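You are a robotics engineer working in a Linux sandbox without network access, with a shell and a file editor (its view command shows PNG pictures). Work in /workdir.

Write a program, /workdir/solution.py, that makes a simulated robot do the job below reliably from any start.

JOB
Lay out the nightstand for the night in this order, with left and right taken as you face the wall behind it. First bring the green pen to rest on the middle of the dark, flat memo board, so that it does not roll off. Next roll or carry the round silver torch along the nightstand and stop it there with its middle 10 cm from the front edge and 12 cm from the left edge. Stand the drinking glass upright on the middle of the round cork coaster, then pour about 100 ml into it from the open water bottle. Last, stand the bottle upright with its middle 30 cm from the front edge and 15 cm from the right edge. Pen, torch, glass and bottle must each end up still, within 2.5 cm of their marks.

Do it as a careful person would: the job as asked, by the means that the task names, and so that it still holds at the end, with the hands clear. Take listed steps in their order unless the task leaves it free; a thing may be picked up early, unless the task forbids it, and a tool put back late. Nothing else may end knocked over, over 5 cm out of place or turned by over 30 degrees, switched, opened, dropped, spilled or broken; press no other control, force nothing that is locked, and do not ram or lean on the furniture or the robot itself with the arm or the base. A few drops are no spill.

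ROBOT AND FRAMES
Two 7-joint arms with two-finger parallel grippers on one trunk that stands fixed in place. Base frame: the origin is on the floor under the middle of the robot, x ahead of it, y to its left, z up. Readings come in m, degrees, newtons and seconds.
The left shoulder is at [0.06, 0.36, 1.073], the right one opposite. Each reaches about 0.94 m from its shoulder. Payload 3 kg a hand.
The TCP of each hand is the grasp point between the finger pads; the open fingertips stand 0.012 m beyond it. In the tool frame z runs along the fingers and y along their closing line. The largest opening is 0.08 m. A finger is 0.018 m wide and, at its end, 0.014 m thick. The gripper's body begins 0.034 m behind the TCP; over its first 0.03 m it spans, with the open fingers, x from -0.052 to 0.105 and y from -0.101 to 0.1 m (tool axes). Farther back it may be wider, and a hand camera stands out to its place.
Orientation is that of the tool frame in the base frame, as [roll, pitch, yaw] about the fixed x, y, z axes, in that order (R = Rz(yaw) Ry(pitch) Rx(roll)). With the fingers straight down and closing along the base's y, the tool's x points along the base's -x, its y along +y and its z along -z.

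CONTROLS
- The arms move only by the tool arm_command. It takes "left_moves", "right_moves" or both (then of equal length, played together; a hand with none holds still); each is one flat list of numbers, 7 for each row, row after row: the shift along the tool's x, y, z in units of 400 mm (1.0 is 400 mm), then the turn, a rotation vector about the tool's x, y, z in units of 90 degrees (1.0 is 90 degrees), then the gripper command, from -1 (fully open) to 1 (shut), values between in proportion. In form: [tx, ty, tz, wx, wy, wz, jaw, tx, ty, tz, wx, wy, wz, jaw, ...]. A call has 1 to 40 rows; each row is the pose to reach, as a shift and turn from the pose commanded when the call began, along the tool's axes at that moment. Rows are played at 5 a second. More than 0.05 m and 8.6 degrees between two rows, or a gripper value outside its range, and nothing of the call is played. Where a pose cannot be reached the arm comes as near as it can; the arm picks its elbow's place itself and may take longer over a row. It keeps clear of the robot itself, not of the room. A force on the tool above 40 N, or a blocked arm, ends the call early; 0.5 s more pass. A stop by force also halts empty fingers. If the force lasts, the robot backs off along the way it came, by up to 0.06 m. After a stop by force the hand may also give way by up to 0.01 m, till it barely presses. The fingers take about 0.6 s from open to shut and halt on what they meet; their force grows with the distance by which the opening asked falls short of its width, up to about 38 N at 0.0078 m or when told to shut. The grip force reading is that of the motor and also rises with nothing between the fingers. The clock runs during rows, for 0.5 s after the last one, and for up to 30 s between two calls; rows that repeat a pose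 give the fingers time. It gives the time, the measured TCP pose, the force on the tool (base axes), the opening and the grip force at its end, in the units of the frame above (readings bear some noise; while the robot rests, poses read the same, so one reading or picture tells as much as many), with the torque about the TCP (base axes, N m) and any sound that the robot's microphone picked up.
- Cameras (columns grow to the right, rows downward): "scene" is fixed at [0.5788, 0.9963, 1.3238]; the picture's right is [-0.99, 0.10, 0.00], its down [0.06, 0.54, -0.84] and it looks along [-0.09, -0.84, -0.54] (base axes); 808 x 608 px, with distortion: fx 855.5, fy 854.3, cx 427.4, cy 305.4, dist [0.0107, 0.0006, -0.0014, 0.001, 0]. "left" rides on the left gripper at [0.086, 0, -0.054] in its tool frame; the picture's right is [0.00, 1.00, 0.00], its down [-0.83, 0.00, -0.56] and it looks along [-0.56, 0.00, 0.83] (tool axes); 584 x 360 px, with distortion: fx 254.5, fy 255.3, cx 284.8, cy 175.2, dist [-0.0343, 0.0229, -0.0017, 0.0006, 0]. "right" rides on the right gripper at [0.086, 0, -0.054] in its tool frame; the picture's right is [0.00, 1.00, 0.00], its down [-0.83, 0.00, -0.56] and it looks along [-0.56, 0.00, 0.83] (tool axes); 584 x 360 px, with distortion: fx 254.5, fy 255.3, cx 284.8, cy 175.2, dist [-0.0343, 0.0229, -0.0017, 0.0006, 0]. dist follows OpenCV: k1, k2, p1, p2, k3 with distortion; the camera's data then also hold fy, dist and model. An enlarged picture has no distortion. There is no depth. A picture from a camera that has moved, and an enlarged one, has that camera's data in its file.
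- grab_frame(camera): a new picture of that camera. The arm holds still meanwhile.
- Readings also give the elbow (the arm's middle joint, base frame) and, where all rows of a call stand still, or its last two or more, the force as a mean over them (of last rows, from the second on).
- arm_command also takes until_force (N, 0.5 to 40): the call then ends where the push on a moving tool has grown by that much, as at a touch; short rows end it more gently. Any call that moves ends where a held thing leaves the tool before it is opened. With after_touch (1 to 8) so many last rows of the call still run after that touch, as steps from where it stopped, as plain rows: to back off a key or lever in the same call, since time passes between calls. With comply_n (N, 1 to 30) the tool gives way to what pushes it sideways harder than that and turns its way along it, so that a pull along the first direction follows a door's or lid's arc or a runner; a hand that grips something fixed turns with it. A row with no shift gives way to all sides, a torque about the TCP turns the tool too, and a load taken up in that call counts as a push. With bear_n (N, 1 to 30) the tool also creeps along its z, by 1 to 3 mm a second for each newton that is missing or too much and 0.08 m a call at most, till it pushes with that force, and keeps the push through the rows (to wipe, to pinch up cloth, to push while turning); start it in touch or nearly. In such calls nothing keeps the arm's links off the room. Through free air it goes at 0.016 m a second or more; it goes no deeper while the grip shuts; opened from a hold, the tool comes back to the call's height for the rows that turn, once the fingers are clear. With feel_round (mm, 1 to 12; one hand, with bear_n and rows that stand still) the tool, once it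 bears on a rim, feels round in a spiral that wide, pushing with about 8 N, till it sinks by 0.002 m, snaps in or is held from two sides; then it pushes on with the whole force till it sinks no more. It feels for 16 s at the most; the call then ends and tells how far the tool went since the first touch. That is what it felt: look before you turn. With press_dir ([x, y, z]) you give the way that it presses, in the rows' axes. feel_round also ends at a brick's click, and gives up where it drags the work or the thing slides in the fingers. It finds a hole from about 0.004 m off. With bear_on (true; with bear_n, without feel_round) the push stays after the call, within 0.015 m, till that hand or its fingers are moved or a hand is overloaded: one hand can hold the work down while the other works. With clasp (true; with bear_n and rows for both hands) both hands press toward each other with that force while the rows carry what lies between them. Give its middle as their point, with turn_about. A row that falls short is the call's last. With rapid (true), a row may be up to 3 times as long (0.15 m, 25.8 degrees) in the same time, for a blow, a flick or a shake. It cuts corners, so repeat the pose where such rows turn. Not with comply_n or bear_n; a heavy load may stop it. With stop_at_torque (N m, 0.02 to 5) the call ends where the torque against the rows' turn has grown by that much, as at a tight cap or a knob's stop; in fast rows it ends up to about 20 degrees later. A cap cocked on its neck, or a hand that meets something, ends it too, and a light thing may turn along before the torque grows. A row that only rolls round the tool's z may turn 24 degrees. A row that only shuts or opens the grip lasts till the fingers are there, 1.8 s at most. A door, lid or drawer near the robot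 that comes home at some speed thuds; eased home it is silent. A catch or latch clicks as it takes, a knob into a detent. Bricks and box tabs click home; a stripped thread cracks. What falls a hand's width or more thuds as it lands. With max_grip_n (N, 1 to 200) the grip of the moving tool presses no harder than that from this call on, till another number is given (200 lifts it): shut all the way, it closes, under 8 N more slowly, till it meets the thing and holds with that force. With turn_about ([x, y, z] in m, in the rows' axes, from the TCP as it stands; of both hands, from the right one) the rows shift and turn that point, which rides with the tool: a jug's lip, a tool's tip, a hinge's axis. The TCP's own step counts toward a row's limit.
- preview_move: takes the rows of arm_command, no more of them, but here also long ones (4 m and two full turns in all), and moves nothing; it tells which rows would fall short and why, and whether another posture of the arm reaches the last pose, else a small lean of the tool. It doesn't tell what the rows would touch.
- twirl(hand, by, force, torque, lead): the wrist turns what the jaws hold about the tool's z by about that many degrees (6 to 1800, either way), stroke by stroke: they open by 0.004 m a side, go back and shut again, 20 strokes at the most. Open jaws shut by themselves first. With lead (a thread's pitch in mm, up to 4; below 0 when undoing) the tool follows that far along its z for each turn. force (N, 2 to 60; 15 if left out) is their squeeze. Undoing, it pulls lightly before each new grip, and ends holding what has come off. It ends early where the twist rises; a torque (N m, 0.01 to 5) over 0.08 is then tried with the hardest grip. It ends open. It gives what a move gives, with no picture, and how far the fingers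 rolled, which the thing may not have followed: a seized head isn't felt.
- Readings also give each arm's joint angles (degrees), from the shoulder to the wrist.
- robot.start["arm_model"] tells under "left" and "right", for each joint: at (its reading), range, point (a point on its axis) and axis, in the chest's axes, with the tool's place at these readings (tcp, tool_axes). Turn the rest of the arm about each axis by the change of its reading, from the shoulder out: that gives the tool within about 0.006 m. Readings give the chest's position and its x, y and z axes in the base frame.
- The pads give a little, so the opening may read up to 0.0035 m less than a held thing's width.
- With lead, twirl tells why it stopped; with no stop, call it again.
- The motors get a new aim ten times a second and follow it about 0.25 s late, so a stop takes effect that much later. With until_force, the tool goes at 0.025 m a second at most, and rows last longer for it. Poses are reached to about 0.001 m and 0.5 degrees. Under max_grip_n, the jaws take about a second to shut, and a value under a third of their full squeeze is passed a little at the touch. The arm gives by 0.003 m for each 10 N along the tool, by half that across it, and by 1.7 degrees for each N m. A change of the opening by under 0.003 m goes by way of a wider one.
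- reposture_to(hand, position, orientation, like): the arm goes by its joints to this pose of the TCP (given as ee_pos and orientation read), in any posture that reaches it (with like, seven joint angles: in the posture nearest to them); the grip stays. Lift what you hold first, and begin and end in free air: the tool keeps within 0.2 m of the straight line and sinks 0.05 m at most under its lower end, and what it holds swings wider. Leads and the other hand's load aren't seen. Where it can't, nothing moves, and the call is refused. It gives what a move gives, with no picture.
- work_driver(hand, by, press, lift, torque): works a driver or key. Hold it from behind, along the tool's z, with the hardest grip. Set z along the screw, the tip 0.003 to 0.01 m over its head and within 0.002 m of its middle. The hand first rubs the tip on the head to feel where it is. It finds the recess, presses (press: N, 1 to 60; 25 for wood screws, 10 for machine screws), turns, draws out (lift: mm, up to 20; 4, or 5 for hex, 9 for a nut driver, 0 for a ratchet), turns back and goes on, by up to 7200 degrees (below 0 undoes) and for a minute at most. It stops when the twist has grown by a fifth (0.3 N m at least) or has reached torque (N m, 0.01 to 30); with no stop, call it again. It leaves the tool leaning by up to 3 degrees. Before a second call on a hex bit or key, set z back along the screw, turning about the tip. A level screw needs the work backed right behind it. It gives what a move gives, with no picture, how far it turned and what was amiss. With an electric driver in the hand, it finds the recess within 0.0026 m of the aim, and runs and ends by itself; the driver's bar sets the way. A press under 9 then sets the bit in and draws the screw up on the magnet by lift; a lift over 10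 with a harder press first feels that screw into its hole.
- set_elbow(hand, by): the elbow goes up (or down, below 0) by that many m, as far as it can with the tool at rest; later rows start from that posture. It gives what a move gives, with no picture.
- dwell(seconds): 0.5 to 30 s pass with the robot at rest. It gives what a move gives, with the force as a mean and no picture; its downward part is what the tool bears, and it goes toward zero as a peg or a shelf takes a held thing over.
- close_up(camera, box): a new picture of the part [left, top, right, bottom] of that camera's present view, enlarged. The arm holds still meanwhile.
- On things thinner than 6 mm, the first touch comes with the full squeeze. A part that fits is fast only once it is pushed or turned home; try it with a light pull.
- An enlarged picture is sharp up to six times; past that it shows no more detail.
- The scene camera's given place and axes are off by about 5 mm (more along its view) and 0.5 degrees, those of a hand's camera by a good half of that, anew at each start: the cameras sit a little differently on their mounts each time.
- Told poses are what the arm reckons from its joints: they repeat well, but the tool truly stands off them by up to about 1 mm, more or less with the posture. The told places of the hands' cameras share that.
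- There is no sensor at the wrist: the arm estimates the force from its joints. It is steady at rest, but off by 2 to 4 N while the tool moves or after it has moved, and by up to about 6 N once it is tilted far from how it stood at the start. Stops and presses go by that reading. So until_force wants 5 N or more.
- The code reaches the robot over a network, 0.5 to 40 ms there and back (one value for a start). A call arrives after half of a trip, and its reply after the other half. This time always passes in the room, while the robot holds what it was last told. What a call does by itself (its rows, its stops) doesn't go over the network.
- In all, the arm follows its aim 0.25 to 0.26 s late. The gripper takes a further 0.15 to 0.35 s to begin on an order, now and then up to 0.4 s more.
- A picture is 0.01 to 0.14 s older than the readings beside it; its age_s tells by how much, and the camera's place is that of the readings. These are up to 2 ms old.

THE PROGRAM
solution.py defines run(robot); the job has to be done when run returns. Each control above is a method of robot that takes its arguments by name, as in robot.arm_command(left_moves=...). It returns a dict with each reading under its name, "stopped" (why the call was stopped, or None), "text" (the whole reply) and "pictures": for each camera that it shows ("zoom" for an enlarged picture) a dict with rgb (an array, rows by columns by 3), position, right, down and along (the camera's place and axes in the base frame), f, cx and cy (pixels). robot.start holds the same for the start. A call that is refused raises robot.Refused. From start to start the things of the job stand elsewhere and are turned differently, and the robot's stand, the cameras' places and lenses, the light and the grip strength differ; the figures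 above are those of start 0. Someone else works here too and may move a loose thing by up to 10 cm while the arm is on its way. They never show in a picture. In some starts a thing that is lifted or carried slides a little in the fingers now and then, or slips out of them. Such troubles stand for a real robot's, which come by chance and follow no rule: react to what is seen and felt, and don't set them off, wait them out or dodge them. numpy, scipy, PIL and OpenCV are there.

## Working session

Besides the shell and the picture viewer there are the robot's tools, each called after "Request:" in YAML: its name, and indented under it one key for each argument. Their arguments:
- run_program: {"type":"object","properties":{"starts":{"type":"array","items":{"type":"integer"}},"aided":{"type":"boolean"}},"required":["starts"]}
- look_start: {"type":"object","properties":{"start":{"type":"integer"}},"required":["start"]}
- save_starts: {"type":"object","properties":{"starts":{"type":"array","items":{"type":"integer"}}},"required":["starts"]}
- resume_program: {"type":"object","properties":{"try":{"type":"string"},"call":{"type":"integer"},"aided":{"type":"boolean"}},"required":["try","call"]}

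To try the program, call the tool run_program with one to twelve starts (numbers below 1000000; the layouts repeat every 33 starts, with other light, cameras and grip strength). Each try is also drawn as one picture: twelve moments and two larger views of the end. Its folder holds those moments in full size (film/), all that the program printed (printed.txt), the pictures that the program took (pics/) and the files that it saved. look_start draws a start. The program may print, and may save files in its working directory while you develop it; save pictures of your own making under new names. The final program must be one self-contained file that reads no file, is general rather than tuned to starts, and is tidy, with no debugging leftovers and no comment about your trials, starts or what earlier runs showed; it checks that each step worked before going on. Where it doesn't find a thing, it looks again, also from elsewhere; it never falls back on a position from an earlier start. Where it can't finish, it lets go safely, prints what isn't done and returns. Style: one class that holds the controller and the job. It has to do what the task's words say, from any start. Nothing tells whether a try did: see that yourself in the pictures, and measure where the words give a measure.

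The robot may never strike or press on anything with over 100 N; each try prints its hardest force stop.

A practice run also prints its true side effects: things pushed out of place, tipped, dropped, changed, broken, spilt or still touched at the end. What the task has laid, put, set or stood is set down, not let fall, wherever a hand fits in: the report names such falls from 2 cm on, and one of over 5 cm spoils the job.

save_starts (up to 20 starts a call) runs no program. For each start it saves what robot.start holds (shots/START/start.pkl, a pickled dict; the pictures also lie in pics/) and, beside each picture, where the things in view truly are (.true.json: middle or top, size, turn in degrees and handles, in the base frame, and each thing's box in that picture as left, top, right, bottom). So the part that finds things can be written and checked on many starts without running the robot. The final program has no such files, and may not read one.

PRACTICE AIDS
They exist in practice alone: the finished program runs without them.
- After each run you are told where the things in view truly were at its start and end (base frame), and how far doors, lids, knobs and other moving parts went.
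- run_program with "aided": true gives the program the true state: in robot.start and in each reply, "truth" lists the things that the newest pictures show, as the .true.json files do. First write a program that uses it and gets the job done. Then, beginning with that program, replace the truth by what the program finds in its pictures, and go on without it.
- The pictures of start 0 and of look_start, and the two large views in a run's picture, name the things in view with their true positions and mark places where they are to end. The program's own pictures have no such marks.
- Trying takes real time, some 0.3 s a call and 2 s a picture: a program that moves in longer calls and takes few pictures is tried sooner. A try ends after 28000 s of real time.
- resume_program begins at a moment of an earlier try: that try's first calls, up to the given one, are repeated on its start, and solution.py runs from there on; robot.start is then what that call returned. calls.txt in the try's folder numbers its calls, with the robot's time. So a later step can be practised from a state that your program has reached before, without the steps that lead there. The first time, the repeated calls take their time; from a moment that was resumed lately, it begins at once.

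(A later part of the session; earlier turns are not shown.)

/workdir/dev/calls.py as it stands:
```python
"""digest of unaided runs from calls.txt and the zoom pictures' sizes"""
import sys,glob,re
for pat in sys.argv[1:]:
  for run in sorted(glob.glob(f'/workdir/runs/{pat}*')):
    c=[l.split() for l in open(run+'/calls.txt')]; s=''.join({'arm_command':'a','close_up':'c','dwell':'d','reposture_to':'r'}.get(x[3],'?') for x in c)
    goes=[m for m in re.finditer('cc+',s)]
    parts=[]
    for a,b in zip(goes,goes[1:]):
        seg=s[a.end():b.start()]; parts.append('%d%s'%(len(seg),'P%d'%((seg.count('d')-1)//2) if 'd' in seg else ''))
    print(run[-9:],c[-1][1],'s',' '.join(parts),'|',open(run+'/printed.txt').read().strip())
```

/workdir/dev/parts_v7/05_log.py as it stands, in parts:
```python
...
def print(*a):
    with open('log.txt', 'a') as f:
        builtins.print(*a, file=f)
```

View /workdir/dev/m1.png

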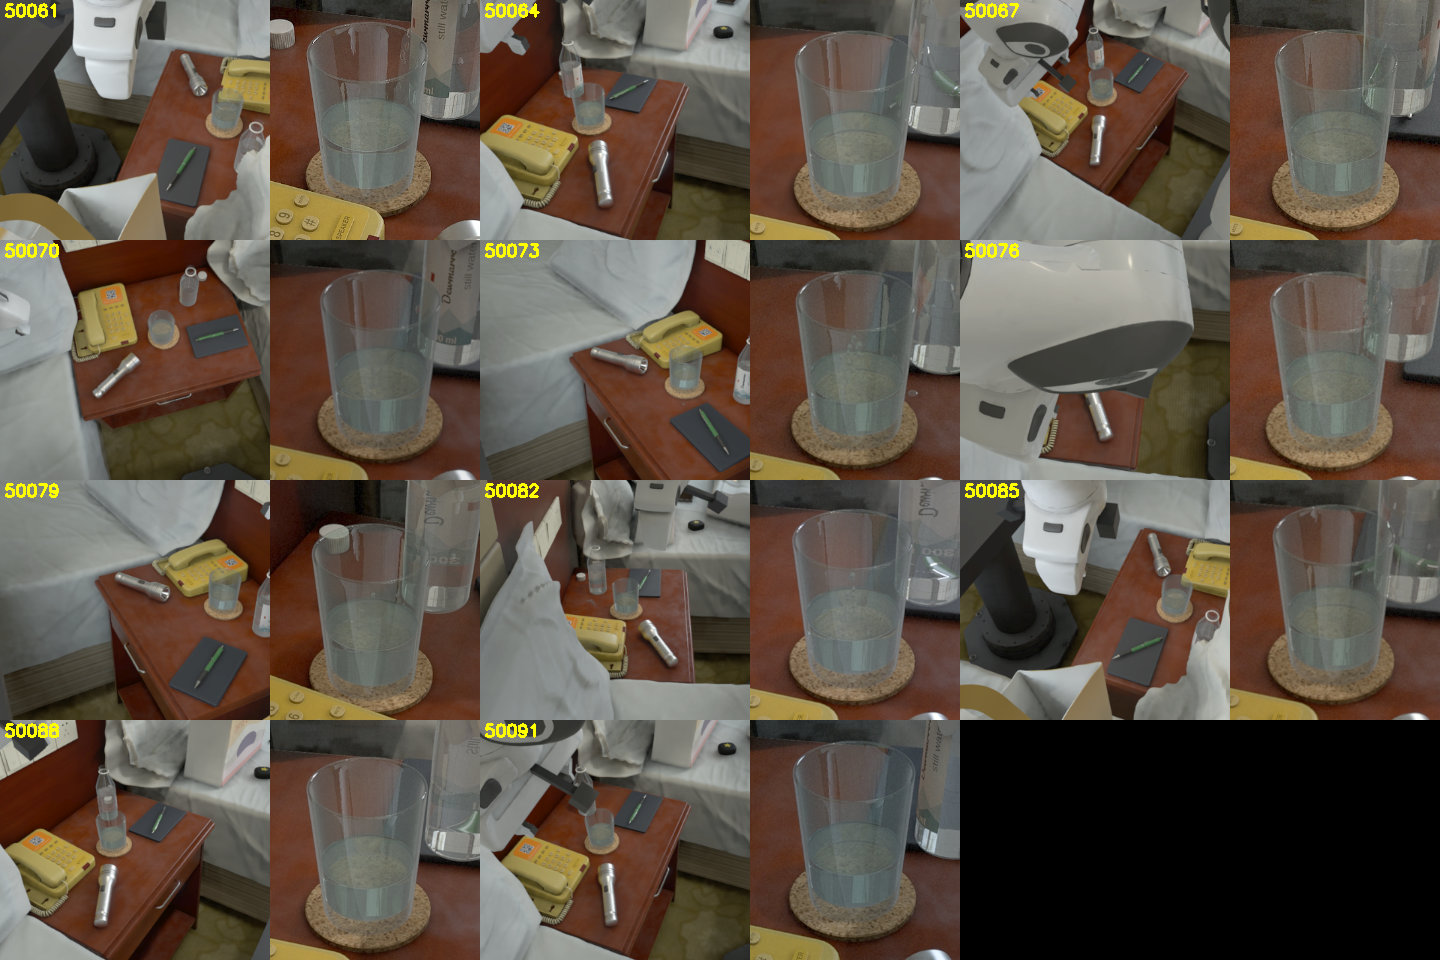

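```bash
cd /workdir; sed -n 920,1232p solution.py
```

```text
        return doubted is not None and self.same_place(name, self.things[name], doubted, 0.006)

    # ---------------------------------------------------------------- pouring

    def pour_poses(self, heading, skew, tilts):
        """Hand poses that tip the held bottle over the glass; skew is the pour's way from straight ahead."""
        name, grasp = self.held
        tilts, way = np.asarray(tilts, float), heading + 180 + skew
        along = np.interp(tilts, (0, 20, 40, 55, 90), (-0.072, -0.05, -0.025, -0.011, -0.007))
        above = np.interp(tilts, (0, 20, 40, 55, 65, 78, 90), (0.11, 0.106, 0.08, 0.05, 0.037, 0.024, 0.02))
        lips = self.things['glass'][:3] + self.spun(np.c_[along, 0 * along, PROFILES['glass'][0][-1] + above], way)
        height, radius = (values[-1] for values in PROFILES['bottle'])
        lip = self.spun(self.things[name][:3] - grasp[:3], heading - grasp[3]) + self.spun([radius, 0, height], way)
        upright = np.r_[0, 0, 0, heading, grasp[4:]]
        poses = np.tile(upright, (len(tilts), 1))
        poses[:, 5:] = tilts[:, None] * self.spun([0, 1, 0], 180 + skew)[:2]
        poses[:, :3] = lips - self.rotation(poses) @ (lip @ self.rotation(upright))
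        return poses

    def lookout(self):
        """The left hand's pose for seeing the water rise in the glass."""
        glass = self.things['glass']
        back = max(0.04, glass[0] - self.origin[0] - 0.15)
        return np.array([glass[0] - back, glass[1] + 0.29, 0.775, np.degrees(np.arctan2(-0.29, back)), 0, 0, 0])

    def plan_pour(self, hand):
        """The way to beside the glass, and a heading and skew that pour clear of it and in the other hand's sight.
        A small skew is unwelcome: tipped about the fingers' closing line, a bottle pivots between the pads."""
        ways = np.array(list(product(np.arange(138, 235, 12), (-50, -35, -20, 0, 20, 35, 50, 58, 65, 72, 80))))
        tails = np.array([self.pour_poses(*way, np.arange(0, 87, 8.6)) for way in ways])
        bodies = self.loaded_bodies(hand)
        gap = np.min([self.clearance(tails, spheres, self.obstacles({'bottle'})).min(1) for spheres, _ in bodies], 0)
        foot, eye = self.things['glass'][:3] + (0, 0, 0.03), self.lookout()[:3] + self.rotation(self.lookout()) @ CAMERA
        sight = (eye - foot) / np.linalg.norm(eye - foot)

        def off_sight(points):
            along = np.maximum((points - foot) @ sight, 0.04)
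            return np.linalg.norm(points - foot - along[..., None] * sight, axis=-1) - 0.025

        ease, arm = self.trace(hand, self.sampled(np.insert(tails, 0, self.pose[hand], 1), 0.06, 9))
        view = np.minimum(self.clearance(tails[:, -3:], bodies[0][0], [off_sight]).min(1),
                          (off_sight(arm[:, -3:, :, :3]) - arm[:, -3:, :, 3]).min((1, 2)))
        costs = (self.tightness(gap) + self.strain(ease - 3) + ((ways[:, 0] - self.pose[hand][3]) / 60) ** 2
                 + np.interp(view, (-0.02, 0.015), (6, 0)) + np.interp(np.abs(ways[:, 1]), (0, 50), (24, 0)))
        plan = self.plan_carry(hand, tails[:, 0], costs, tails)
        return plan and (plan[0], ways[plan[1]])

    def water(self, most=np.inf):
        """Millilitres in the glass, from the height of the band that they make on its near wall; None if none shows."""
        view = self.view('left', self.surface('glass', self.things['glass']), 0.15)
        foot, depths = self.things['glass'][:3], np.arange(-0.009, 0.065, 0.00025)
        x, y, _ = view['place'] - foot
        wall = np.c_[GLASS_BORE + GLASS_TAPER * depths, 0 * depths, GLASS_FLOOR + depths][:, None]
        arcs = foot + self.spun(wall, np.degrees(np.arctan2(y, x)) + np.linspace(-50, 50, 60))
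        shown = self.sample(view, 'water', self.project(view, arcs)[0])
        depths, edge = depths[10:-10], gaussian_filter1d(np.nan_to_num(shown[:-20] - shown[20:]).mean(1), 6)
        radii = GLASS_BORE + GLASS_TAPER * (depths - depths[edge[depths < 0.008].argmin()])
        volumes = 1e6 * np.pi * (radii ** 3 - GLASS_BORE ** 3) / (3 * GLASS_TAPER)
        edge *= (volumes > 0) & (volumes < most)
        return volumes[edge.argmax()] if edge.max() > WATER_EDGE else None

    def slide(self, hand):
        """How the held bottle is seen to have shifted in the fingers, by the light collar below the hand's camera."""
        name, grasp = self.held
        view, (place, turn) = self.view(hand), self.measured(hand)
        back = self.rotation(grasp) @ turn.T
        view = dict(view, place=grasp[:3] + back @ (view['place'] - place), axes=view['axes'] @ back.T)
        shifts = self.spun(np.mgrid[-15:16, -5:6, -44:7:2].reshape(3, -1).T / 1000, grasp[3])
        rings = self.things[name][:3] + self.spun(np.array(COLLAR)[:, None, None], np.arange(0, 360, 10))
        within, on, beside = self.sample(view, 'dark', self.project(view, rings + shifts[:, None])[0])
        scores = np.nan_to_num(np.minimum(within, beside) - on).clip(-1, 1).mean(1)
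        return shifts[scores.argmax()] * (scores.max() > COLLAR_SHOWS)

    def sits_well(self, hand):
        return np.linalg.norm(self.slide(hand)) < MOST_SLIDE

    def tilt(self, hand, way, end, wait):
        """Turns the held bottle to a tilt, slowly where water runs, and waits; tells whether that went well."""
        start = np.hypot(*self.pose[hand][5:])
        poses = self.pour_poses(*way, np.linspace(start, end, 2 + int(abs(end - start) / 4))[1:])
        pace = 1 if 0 < end - start < 10 else 4.5
        if not (self.move(hand, poses, step=0.012, turn=pace) and self.holds(hand, 'body')):
            return False
        self.state = self.robot.dwell(seconds=wait)
        return True

    def tip(self, hand, way):
        """Tips the bottle farther each time till the glass holds enough; the level is read with the flow stopped."""
        if not (self.tilt(hand, way, 45, 0.5) and self.sits_well(hand)):
            self.tilt(hand, way, 0, 0.5)
            return
        tilt, goal = 0, 71
        while goal > tilt and self.tilt(hand, way, goal, 4) and self.tilt(hand, way, goal - 6, 3):
            tilt = goal
            self.poured = self.water(self.poured + 60) or max(self.poured, np.interp(tilt, *TILT_YIELD))
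            if self.poured < POUR_ML - 3:
                goal = min(tilt + np.clip((POUR_ML - self.poured) / 11, 0.4, 4), 88)
        self.tilt(hand, way, 0, 0.5)
        self.poured = self.water() or self.poured

    def pour(self, hand):
        """Brings the held bottle beside the glass and pours, if the glass still stands there and the bottle has not
        slid in the fingers; tells whether enough ran."""
        plan = self.plan_pour(hand)
        if plan is None or not self.carry(hand, 'body', plan[0]):
            return False
        self.travel('left', self.lookout())
        tilting = self.pour_poses(*plan[1], np.arange(0, 87, 8.6))[None]
        if self.best_of(hand, tilting, np.zeros(1), self.loaded_bodies(hand)[:1], least=0)[1] is None:
            self.withdraw('left')
        glass = self.things['glass']
        stands = self.look_closely('left', 'glass') and self.same_place('glass', glass, self.things['glass'])
        if stands and self.sits_well(hand):
            self.tip(hand, plan[1])
        self.withdraw('left')
        return 'pour' not in self.open_steps()

    # ---------------------------------------------------------------- handling a thing

    def reach(self, plan, aim):
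        """Brings a hand before a thing, looking again until thing and plan agree; gives the last plan, or None."""
        for _ in range(4):
            if not (self.move(plan.hand, plan.way) and self.look_closely(plan.hand, plan.name)):
                break
            plan = self.plan_fetch(plan.name, [plan.hand], aim)
            if not plan:
                break
            change = np.abs(plan.entry[0] - self.pose[plan.hand])
            if change[:3].max() < 0.02 and change[3:].max() < 13:
                return plan
        return None

    def go_in(self, hand, name, opening, entry):
        """Goes down round a thing with open fingers, keeping an eye on it; backs out if it is gone or in the way."""
        self.move(hand, entry[0])
        self.set_jaws(hand, opening)
        for stage, options in enumerate(({}, dict(step=0.015), dict(step=0.005, until_force=8))):
            self.move(hand, entry[stage], **options)
            if np.linalg.norm((self.pose[hand] - entry[stage])[:3]) > 0.0015 or not self.still_there(hand, name):
                self.move(hand, entry[:stage][::-1], step=0.012)
                return False
        return True

    def take(self, hand, name, kind):
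        self.set_jaws(hand, 0, max_grip_n=HOLDS[kind][0])
        if self.holds(hand, kind):
            self.held, self.sunk = (name, self.pose[hand]), 0.0
        return self.held is not None

    def let_go(self, hand, opening):
        """Opens the fingers and draws back. Fingers that are shut on nothing may rest on the thing, and stay shut."""
        if self.state[hand + '_gripper_width'] > SHUT:
            self.set_jaws(hand, opening)
        self.held = None
        self.move(hand, self.way_in(self.pose[hand])[1::-1], step=0.012)

    def set_down(self, hand, height):
        """Lowers the held thing till it stands: near the height reckoned for the hand, or where it sinks no more."""
        end = np.r_[self.pose[hand][:2], height - 0.004, self.pose[hand][3:]]
        for _ in range(4):
            before = self.pose[hand][2]
            self.move(hand, end, step=0.002, until_force=6)
            if self.pose[hand][2] < height + 0.004 or self.pose[hand][2] > before - 0.0015:
                break
        self.move(hand, self.shifted(self.pose[hand], (0, 0, 0.0015)), exact=False)

    def carry(self, hand, kind, way):
        """Lifts the held thing and takes it along a way; tells whether it got there, still held."""
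        if not self.move(hand, way[1], step=0.005):
            return False
        if kind == 'body':
            return all(self.carry_leg(hand, end) for end in self.sampled(way[1:], LEG, 10))
        return self.holds(hand, kind) and self.move(hand, way[2:], step=0.014, turn=5) and self.holds(hand, kind)

    def carry_leg(self, hand, end):
        """Takes the bottle a short way on; tells whether it still sits as it did. One that slides down is caught by
        its shoulder, and dragging would topple it: the hand goes back over its foot, stands it there and opens."""
        (name, grasp), start = self.held, self.pose[hand]
        moved = self.move(hand, end, step=LEG / 2, turn=5, exact=False)
        if self.holds(hand, 'body'):
            sunk = -self.slide(hand)[2]
            if sunk < MOST_SLIDE:
                return moved
            self.held, self.sunk = (name, self.shifted(grasp, (0, 0, sunk))), self.sunk + sunk
        elif self.state[hand + '_gripper_width'] > SHUT:
            self.move(hand, (start + self.pose[hand]) / 2, step=0.004)
            self.set_down(hand, grasp[2])
            self.set_jaws(hand, WIDE)
        return False

    def deliver(self, hand, grip, purpose):
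        """Carries the held thing to its target, looks whether its support is still there, and sets it down."""
        height = self.held[1][2]
        for looks in range(5):
            name, grasp = self.held
            places, costs = self.placings(name, grasp[None], grip, purpose)
            plan = len(costs[0]) and self.plan_carry(hand, places[0], costs[0], self.way_in(places[0])[:, ::-2])
            if plan:
                height, mark = places[0, plan[1], 2], self.mark(name)
                arrived = self.carry(hand, grip[0], plan[0])
                if self.held[1][2] > grasp[2]:    # it has slid, and needs a new way
                    continue
                if not arrived or purpose != 'mark' or name not in RESTS_ON:
                    break
                if self.look_closely(hand, RESTS_ON[name]) and looks < 3:
                    if np.linalg.norm(self.mark(name) - mark) < 0.004:
                        break
                    continue
            purpose = 'back'
        if self.holds(hand, grip[0]):
            self.set_down(hand, height)

    def handle(self, plan, aim):
        """One go at a thing: fetch it, pour from it if that is due, set it down and clear the hand."""
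        name, hand = plan.name, plan.hand
        plan = self.reach(plan, aim)
        if plan and self.go_in(hand, name, plan.grip[1], plan.entry):
            kind, opening = plan.grip
            self.detours[name] += plan.purpose != 'mark' and not plan.pours
            if plan.purpose == 'drag':
                places, costs = self.placings(name, plan.entry[2:], plan.grip, plan.purpose)
                self.move(hand, places[0, costs.argmin()], step=0.004, until_force=10)
            elif self.take(hand, name, kind):
                unpoured = plan.pours and not self.pour(hand)
                if self.holds(hand, kind):
                    self.deliver(hand, plan.grip, 'back' if unpoured else plan.purpose)
                self.things[name] = self.foot(hand)
            self.let_go(hand, opening)
        self.withdraw(hand)

    # ---------------------------------------------------------------- the job

    def miss(self, name):
        return np.linalg.norm((self.things[name][:3] - self.mark(name))[:2])

    def open_steps(self):
        """The steps that are not seen to be done, in their order."""
        done = {name: set(NEEDS[name]) <= set(self.things)
                and self.miss(name) < (OFF_MARK if name in self.passed else ON_MARK) for name in GRIPS}
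        done['pour'] = self.poured > POUR_ML - POUR_SLACK
        return [step for step in STEPS if not done[step]]

    def choose(self, step):
        """The next plan and its aim: for the step's own thing, or else for one that is in its way."""
        name, aim = ('bottle', 'pour') if step == 'pour' else (step, 'mark')
        plan, crowding = self.plan_fetch(name, HANDS, aim), self.crowding(name)
        if plan and plan.cost < LAST_RESORT and (plan.purpose == 'mark' or self.detours[name] < 2 and not crowding):
            return plan, aim
        ends = np.array([self.things[name][:2], self.mark(name)[:2]])
        gaps = {other: np.linalg.norm(ends - self.things[other][:2], axis=1) for other in STEPS[STEPS.index(step):]
                if other in GRIPS and other != name and self.detours[other] < 2}
        for other in sorted(gaps, key=lambda other: (other not in crowding, gaps[other][0])):
            clearing = gaps[other].min() < 0.18 and self.plan_fetch(other, HANDS, 'aside')
            if clearing and (not plan or clearing.cost < max(plan.cost, LAST_RESORT)):
                return clearing, 'aside'
        return (plan, aim) if plan and self.detours[name] < 4 else None

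    def crowding(self, name):
        """The loose things that stand on or hard by a thing's mark."""
        targets = self.targets(name, 'mark')[0]
        skins = np.array([self.surface(name, target + [0, 0, 0, self.things[name][3]]) for target in targets])
        return [other for other in GRIPS
                if other != name and self.distance(other, self.things[other], skins).min(1).max() < 0.01]

    def work(self):
        """Surveys and handles a thing in turn till all is done; gives the reason if it cannot go on."""
        if not self.find_nightstand():
            return 'the nightstand was not found'
        handled = None
        for goes in range(MOST_GOES + 1):
            self.survey()
            steps = self.open_steps()
            needed = {handled, *(NEEDS[steps[0]] if steps else ())}
            missing = [name for name in self.unseen if name in needed or name not in self.things]
            if missing:
                self.things = {name: thing for name, thing in self.things.items() if name not in missing}
                return 'not found: ' + ', '.join(missing)
            if not steps or goes == MOST_GOES:
                break
            self.passed.update(STEPS[:STEPS.index(steps[0])])
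            choice = self.choose(steps[0])
            if not choice:
                return 'no safe way was found'
            self.handle(*choice)
            handled = choice[0].name
        return 'too many goes failed' if steps else None

    def stand_down(self):
        """Puts down what a hand still holds, and clears both hands."""
        for hand in HANDS:
            if self.held and not self.opening[hand]:
                name, grasp = self.held
                self.move(hand, np.r_[self.pose[hand][:4], grasp[4:]], step=0.01, turn=4)
                self.set_down(hand, grasp[2] - self.things[name][2] + TOP)
                self.let_go(hand, min(self.state[hand + '_gripper_width'] + 0.025, WIDE))
            self.withdraw(hand)

    def run(self):
        try:
            trouble = self.work()
        except self.robot.Refused as refusal:
            trouble = f'a call was refused: {refusal}'
            self.stand_down()
        if trouble:
            print(f"Not done: {', '.join(self.open_steps())} ({trouble}).")
        else:
            print(f'Done; the glass holds about {self.poured:.0f} ml.')
        if self.unseen:
            print('Not seen at the last look:', ', '.join(self.unseen))


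def run(robot):
    NightstandJob(robot).run()
```

```bash
cd /workdir; cat dev/zooms.py; cat dev/ends.py | head -30; python3 dev/calls.py 045; for r in 046_start50033 046_start50054 047_start50082 046_start50045 045_start50032 045_start50059 045_start50041; do echo $r; python3 - <<E
c=[l.split() for l in open('runs/$r/calls.txt')]
print(''.join({'arm_command':'a','close_up':'c','dwell':'d','reposture_to':'r'}.get(x[3],'?') for x in c).replace('cc',' cc'))
E
done
```

```text
"""montage of a run's zoom pictures by call number range: zooms.py RUN first last"""
import sys,glob,cv2,numpy as np
run=glob.glob(f'/workdir/runs/{sys.argv[1]}*')[0]; c=[l.split() for l in open(run+'/calls.txt')]; z=sorted(glob.glob(run+'/pics/*_zoom.png')); ims=[]
for f,x in zip(z,[x for x in c if x[3]=='close_up']):
    if int(sys.argv[2])<=int(x[0])<=int(sys.argv[3]):
        im=cv2.resize((255*(cv2.imread(f)/255.)**0.7).astype(np.uint8),(438,270)); cv2.putText(im,f'{x[0]} {x[1]}s',(4,16),0,0.55,(0,255,255),2); ims.append(im)
while len(ims)%3: ims.append(ims[0]*0)
cv2.imwrite('/workdir/dev/m2.png',np.vstack([np.hstack(ims[k:k+3]) for k in range(0,len(ims),3)]))
"""montage of the last water picture and the last film frame of runs"""
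import sys,glob,cv2,json,re,numpy as np
ims=[]
for pat in sys.argv[1:]:
  for run in sorted(glob.glob(f'/workdir/runs/{pat}*')):
    c=[l.split()[3] for l in open(run+'/calls.txt')]; z=sorted(glob.glob(run+'/pics/*_zoom.png'))
    k=max([i for i,x in enumerate(c) if x=='dwell'] or [0]); n=c[:k+1].count('close_up')
    w=cv2.imread(z[min(n,len(z)-1)]); h,wd=w.shape[:2]; w=w[:,max(wd//2-h//2+20,0):wd//2+h//2-20][::-1,::-1]
    f=cv2.imread(sorted(glob.glob(run+'/film/*.png'))[-1])[60:380,110:470]
    im=np.hstack([cv2.resize(f,(270,240)),cv2.resize(w,(210,240))]); im=(255*(im/255.)**0.65).astype(np.uint8)
    cv2.putText(im,run.split('start')[1],(4,16),0,0.55,(0,255,255),2); ims.append(im)
while len(ims)%3: ims.append(ims[0]*0)
cv2.imwrite('/workdir/dev/m1.png',np.vstack([np.hstack(ims[k:k+3]) for k in range(0,len(ims),3)]))
tart50029 234.9 s 2 19 18 18 33 55P5 | Done; the glass holds about 106 ml.
tart50032 279.9 s 2 19 5 19 18 19 22 45P4 | Done; the glass holds about 103 ml.
tart50035 233.2 s 2 19 21 20 37 50P4 | Done; the glass holds about 103 ml.
tart50038 234.1 s 2 20 17 19 35 50P4 | Done; the glass holds about 101 ml.
tart50041 336.4 s 2 21 20 17 18 20 11 25 51P4 | Done; the glass holds about 100 ml.
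tart50044 272.8 s 2 19 19 20 17 25 53P4 | Done; the glass holds about 98 ml.
tart50047 275.7 s 2 20 21 18 18 25 49P4 | Done; the glass holds about 100 ml.
tart50050 270.9 s 2 20 18 20 19 25 50P4 | Done; the glass holds about 100 ml.
tart50053 280.2 s 2 20 18 20 17 30 57P4 | Done; the glass holds about 100 ml.
tart50056 283.4 s 2 18 2 22 19 22 21 51P4 | Done; the glass holds about 100 ml.
tart50059 278.1 s 2 14 19 18 20 37 55P5 | Done; the glass holds about 101 ml.
046_start50033
aa ccaa cc ccacaacacacaaacaaaaaa ccaacaacacacaaaaaaaaa ccaacaacacaa ccacaacacacaaacaaaaa ccacaaacacacaaaaaaaaaaa ccacaaacacacaa ccaacaacacacaacacacacacacaca ccadcadadcadadcadadcadadcadcacacacacacacacacacaaaaaa cc
046_start50054
aa ccaa cc ccacaacacacaaaa ccacaacacacaaacaaaaa ccaacaacacacaaaaaaaaa ccacaacacacaaacaaaaa ccacaacacacaacacacacacacacacacacacacaca ccadcadadcadadcadadcadadcadcacacacacacacacaaaaar cc
047_start50082
aa ccaa cc ccacaacacacaaacaaaaaa ccacaacacacaaaaaaaa ccaacaacacacaaaacaaaaa ccacaacacacaaaaaa ccacaacacacaacacacacacacacacacacacaca ccadcadadcadadcadadcadadcadcacacacacacacacacacaaaaaar cc
046_start50045
aa ccaa cc ccacaacacaaa ccaacacaacacacaaaaaaaaaar ccacaacacacaaacaaaaar ccacaacacacaaaaaaaa ccacaacacacaaacaaaaaa ccacaacacacaaaaaaaa ccacaacacacaacacacacacacaca ccadcadadcadadcadadcadadcadcacacacacacacacacacaaaaaa cc
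045_start50032
aa ccaa cc ccacaacacacaaacaaaaaa ccaacaa ccaacaacacacaaaaaaaar ccacaacacacaaacaaaaa ccacaaacacacaaaaaaaar ccaacaacacacaacacacacaca ccadcadadcadadcadadcadadcadcacacacacacacacaaaaa cc
045_start50059
aa ccaa cc ccacaacacacaaaaa ccaacaacacacaaacaaaaa ccaacaacacacaaaaaaaa ccaacaacacacaaacaaaaaa ccacaacacacaacacacacacacacacacacacacaca ccadcadadcadadcadadcadadcadadcadcacacacacacacacacacaaaaar cc
045_start50041
aa ccaa cc ccacaacacacaaaacaaaaaaa ccaacaacacacaaacaaaaaa ccacaacacacaaaaaaaa ccacaacacacaaacaaaaa ccaacaacacacaaaaaaaaar ccacaacacacaa ccacaacacacaacacacacacacaca ccadcadadcadadcadadcadadcadcacacacacacacacacacacaaaaa cc
```

```bash
cd /workdir; cat > dev/odd.py <<'E'
import sys,glob,cv2,numpy as np
rows=[]
for r,lo,hi in [('046_start50054',5,24),('045_start50059',5,25),('046_start50033',47,62),('046_start50033',102,119),('047_start50082',68,88),('045_start50041',110,127)]:
    run='runs/'+r; c=[l.split() for l in open(run+'/calls.txt')]; z=sorted(glob.glob(run+'/pics/*_zoom.png')); ims=[]
    for f,x in zip(z,[x for x in c if x[3]=='close_up']):
        if lo<=int(x[0])<=hi:
            im=cv2.resize((255*(cv2.imread(f)/255.)**0.7).astype(np.uint8),(240,190)); cv2.putText(im,f'{r[-5:]} {x[0]} {x[1]}s',(4,14),0,0.45,(0,255,255),1); ims.append(im)
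    print(r,len(ims))
    ims=ims[-8:]
    while len(ims)<8: ims.append(ims[0]*0)
    rows.append(np.hstack(ims))
cv2.imwrite('dev/m2.png',np.vstack(rows))
E
python3 dev/odd.py
python3 - <<'E'
import glob,cv2,numpy as np
ims=[]
for r in ['047_start50073','047_start50082']:
    run='/workdir/runs/'+r; z=sorted(glob.glob(run+'/pics/*_zoom.png'))
    c=[l.split()[3] for l in open(run+'/calls.txt')]
    k=max(i for i,x in enumerate(c) if x=='dwell'); n=c[:k+1].count('close_up')
    row=[cv2.resize((255*(cv2.imread(f)/255.)**0.65).astype(np.uint8),(600,450)) for f in (z[n],z[-2],z[-1])]
    ims.append(np.hstack(row))
cv2.imwrite('/workdir/dev/m3.png',np.vstack(ims))
E
```

```text
046_start50054 9
045_start50059 9
046_start50033 5
046_start50033 6
047_start50082 7
045_start50041 6
```

View /workdir/dev/m2.png

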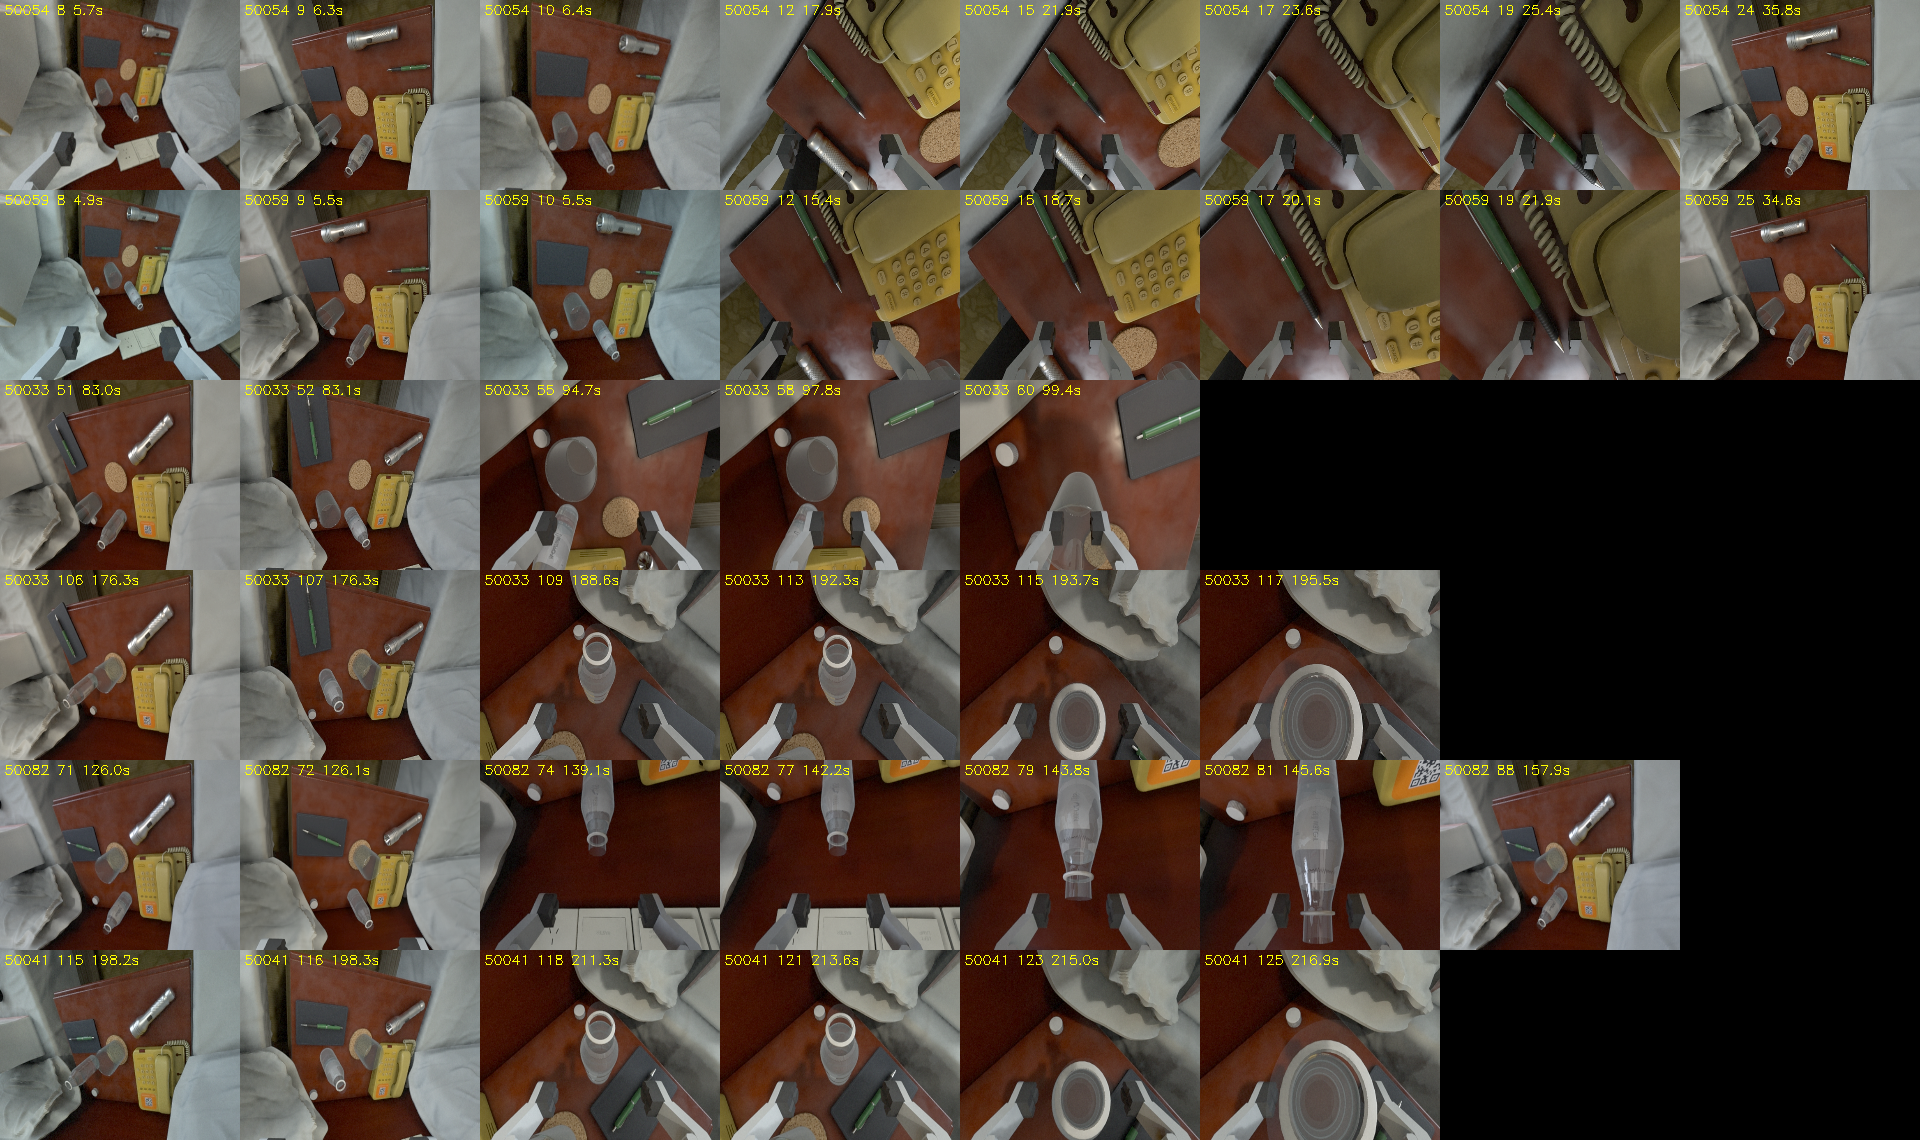

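View /workdir/dev/m3.png

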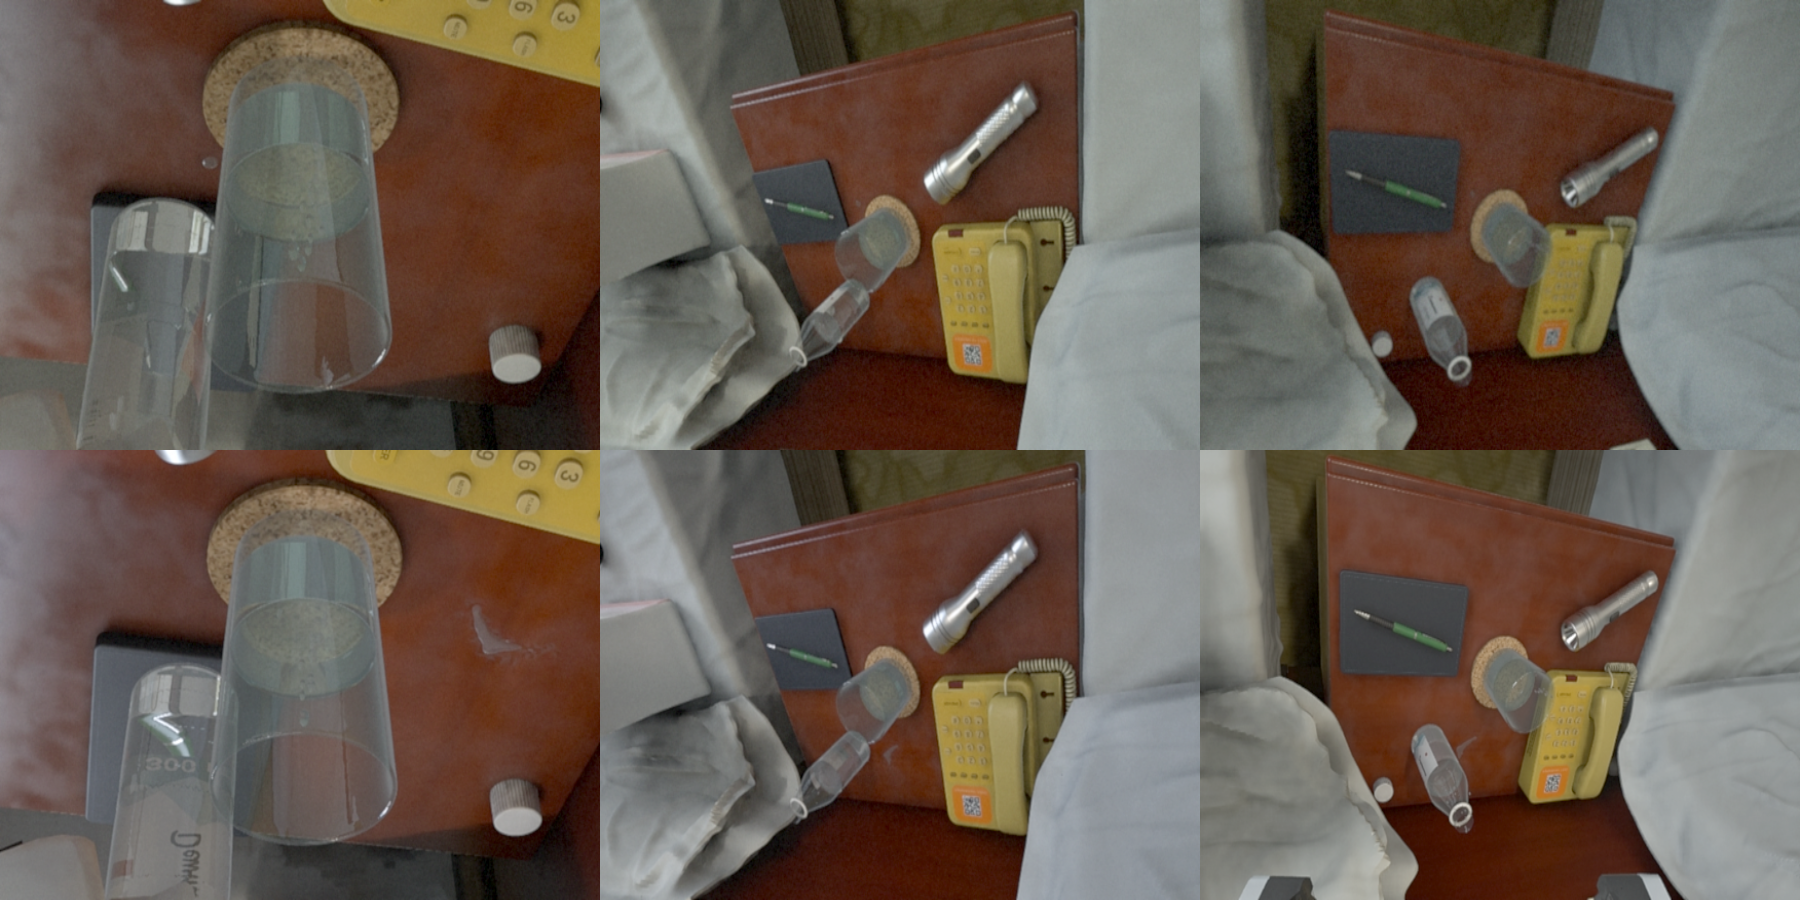

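```bash
cd /workdir; sed -n 68,104p runs/047_start50082/calls.txt | tr '\n' ';'; python3 - <<'E'
import glob,cv2,numpy as np
run='/workdir/runs/047_start50082'; c=[l.split() for l in open(run+'/calls.txt')]; z=sorted(glob.glob(run+'/pics/*_zoom.png')); ims=[]
for f,x in zip(z,[x for x in c if x[3]=='close_up']):
    if int(x[0]) in (7,8,9,10,71,72,74,88,89,91,94,96,98):
        im=cv2.imread(f); h,w=im.shape[:2]
        if int(x[0]) in (9,10,71,72,88,89): im=im[h//3:, w//6:w*5//6]
        if int(x[0]) in (7,8): continue
        im=cv2.resize((255*(im/255.)**0.65).astype(np.uint8),(480,360),interpolation=cv2.INTER_CUBIC); cv2.putText(im,f'{x[0]} {x[1]}s',(4,18),0,0.6,(0,255,255),2); ims.append(im)
while len(ims)%4: ims.append(ims[0]*0)
cv2.imwrite('/workdir/dev/m2.png',np.vstack([np.hstack(ims[k:k+4]) for k in range(0,len(ims),4)]))
E
ls runs/047_start50082/film
```

```text
68 121.1 s arm_command;69 123.2 s arm_command;70 126.0 s arm_command;71 126.0 s close_up;72 126.1 s close_up;73 139.0 s arm_command;74 139.1 s close_up;75 140.6 s arm_command;76 142.1 s arm_command;77 142.2 s close_up;78 143.7 s arm_command;79 143.8 s close_up;80 145.6 s arm_command;81 145.6 s close_up;82 147.7 s arm_command;83 149.9 s arm_command;84 151.9 s arm_command;85 154.2 s arm_command;86 154.9 s arm_command;87 157.9 s arm_command;88 157.9 s close_up;89 158.0 s close_up;90 173.5 s arm_command;91 173.5 s close_up;92 174.8 s arm_command;93 175.9 s arm_command;94 176.0 s close_up;95 177.4 s arm_command;96 177.4 s close_up;97 179.2 s arm_command;98 179.2 s close_up;99 181.4 s arm_command;100 183.8 s arm_command;101 183.8 s close_up;102 185.0 s arm_command;103 185.0 s close_up;104 186.1 s arm_command;00_0s.png
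01_30s.png
02_41s.png
03_70s.png
04_81s.png
05_106s.png
06_121s.png
07_158s.png
08_184s.png
09_221s.png
10_251s.png
11_283s.png
```

View /workdir/dev/m2.png

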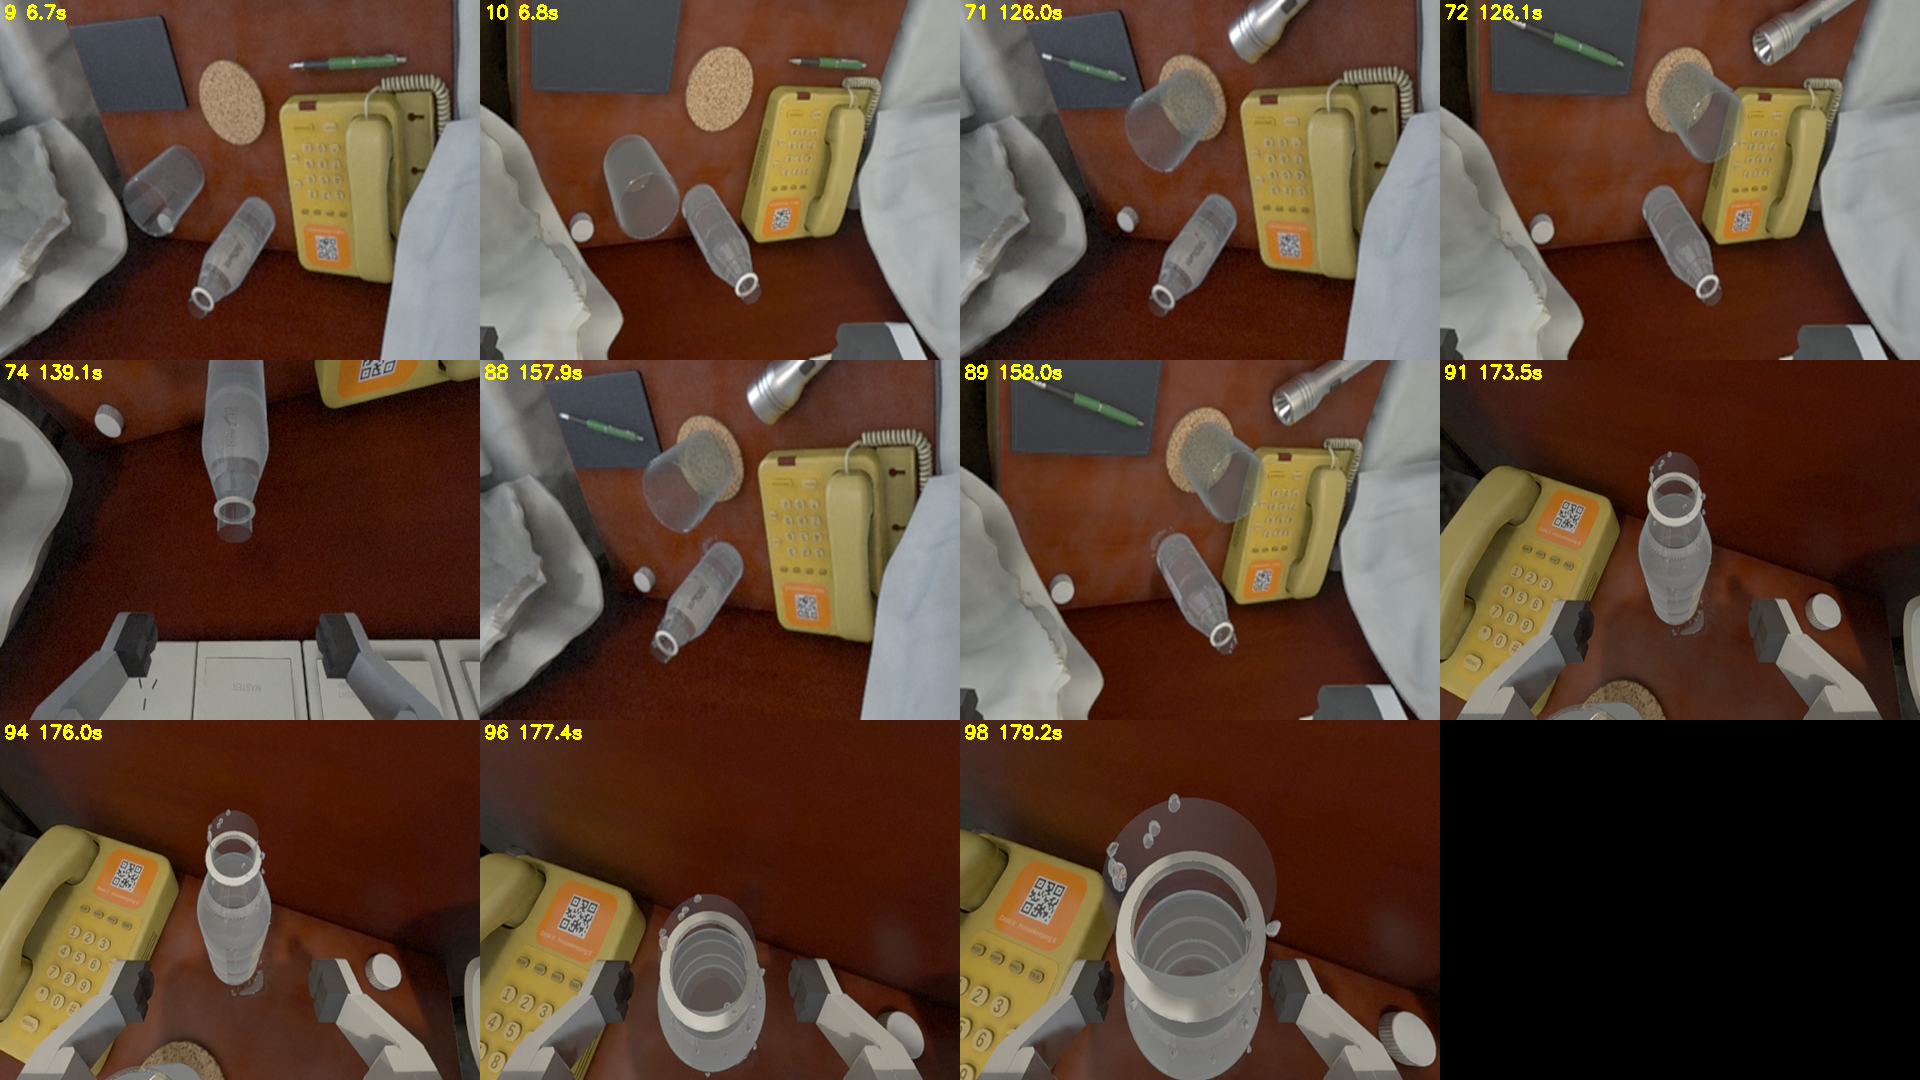

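```bash
cd /workdir; cmp solution.py dev/final_v5.py && cat > solution.py <<'E'
def run(robot):
    s = robot.start
    print({k: s[k] for k in s if k.endswith(('ee_pos', 'gripper_width', 'grasp_force', 'contact_force')) or k in ('time_s', 'stopped')})
    print(s.get('text', '')[:900])
E
```

```text
(no output)
```

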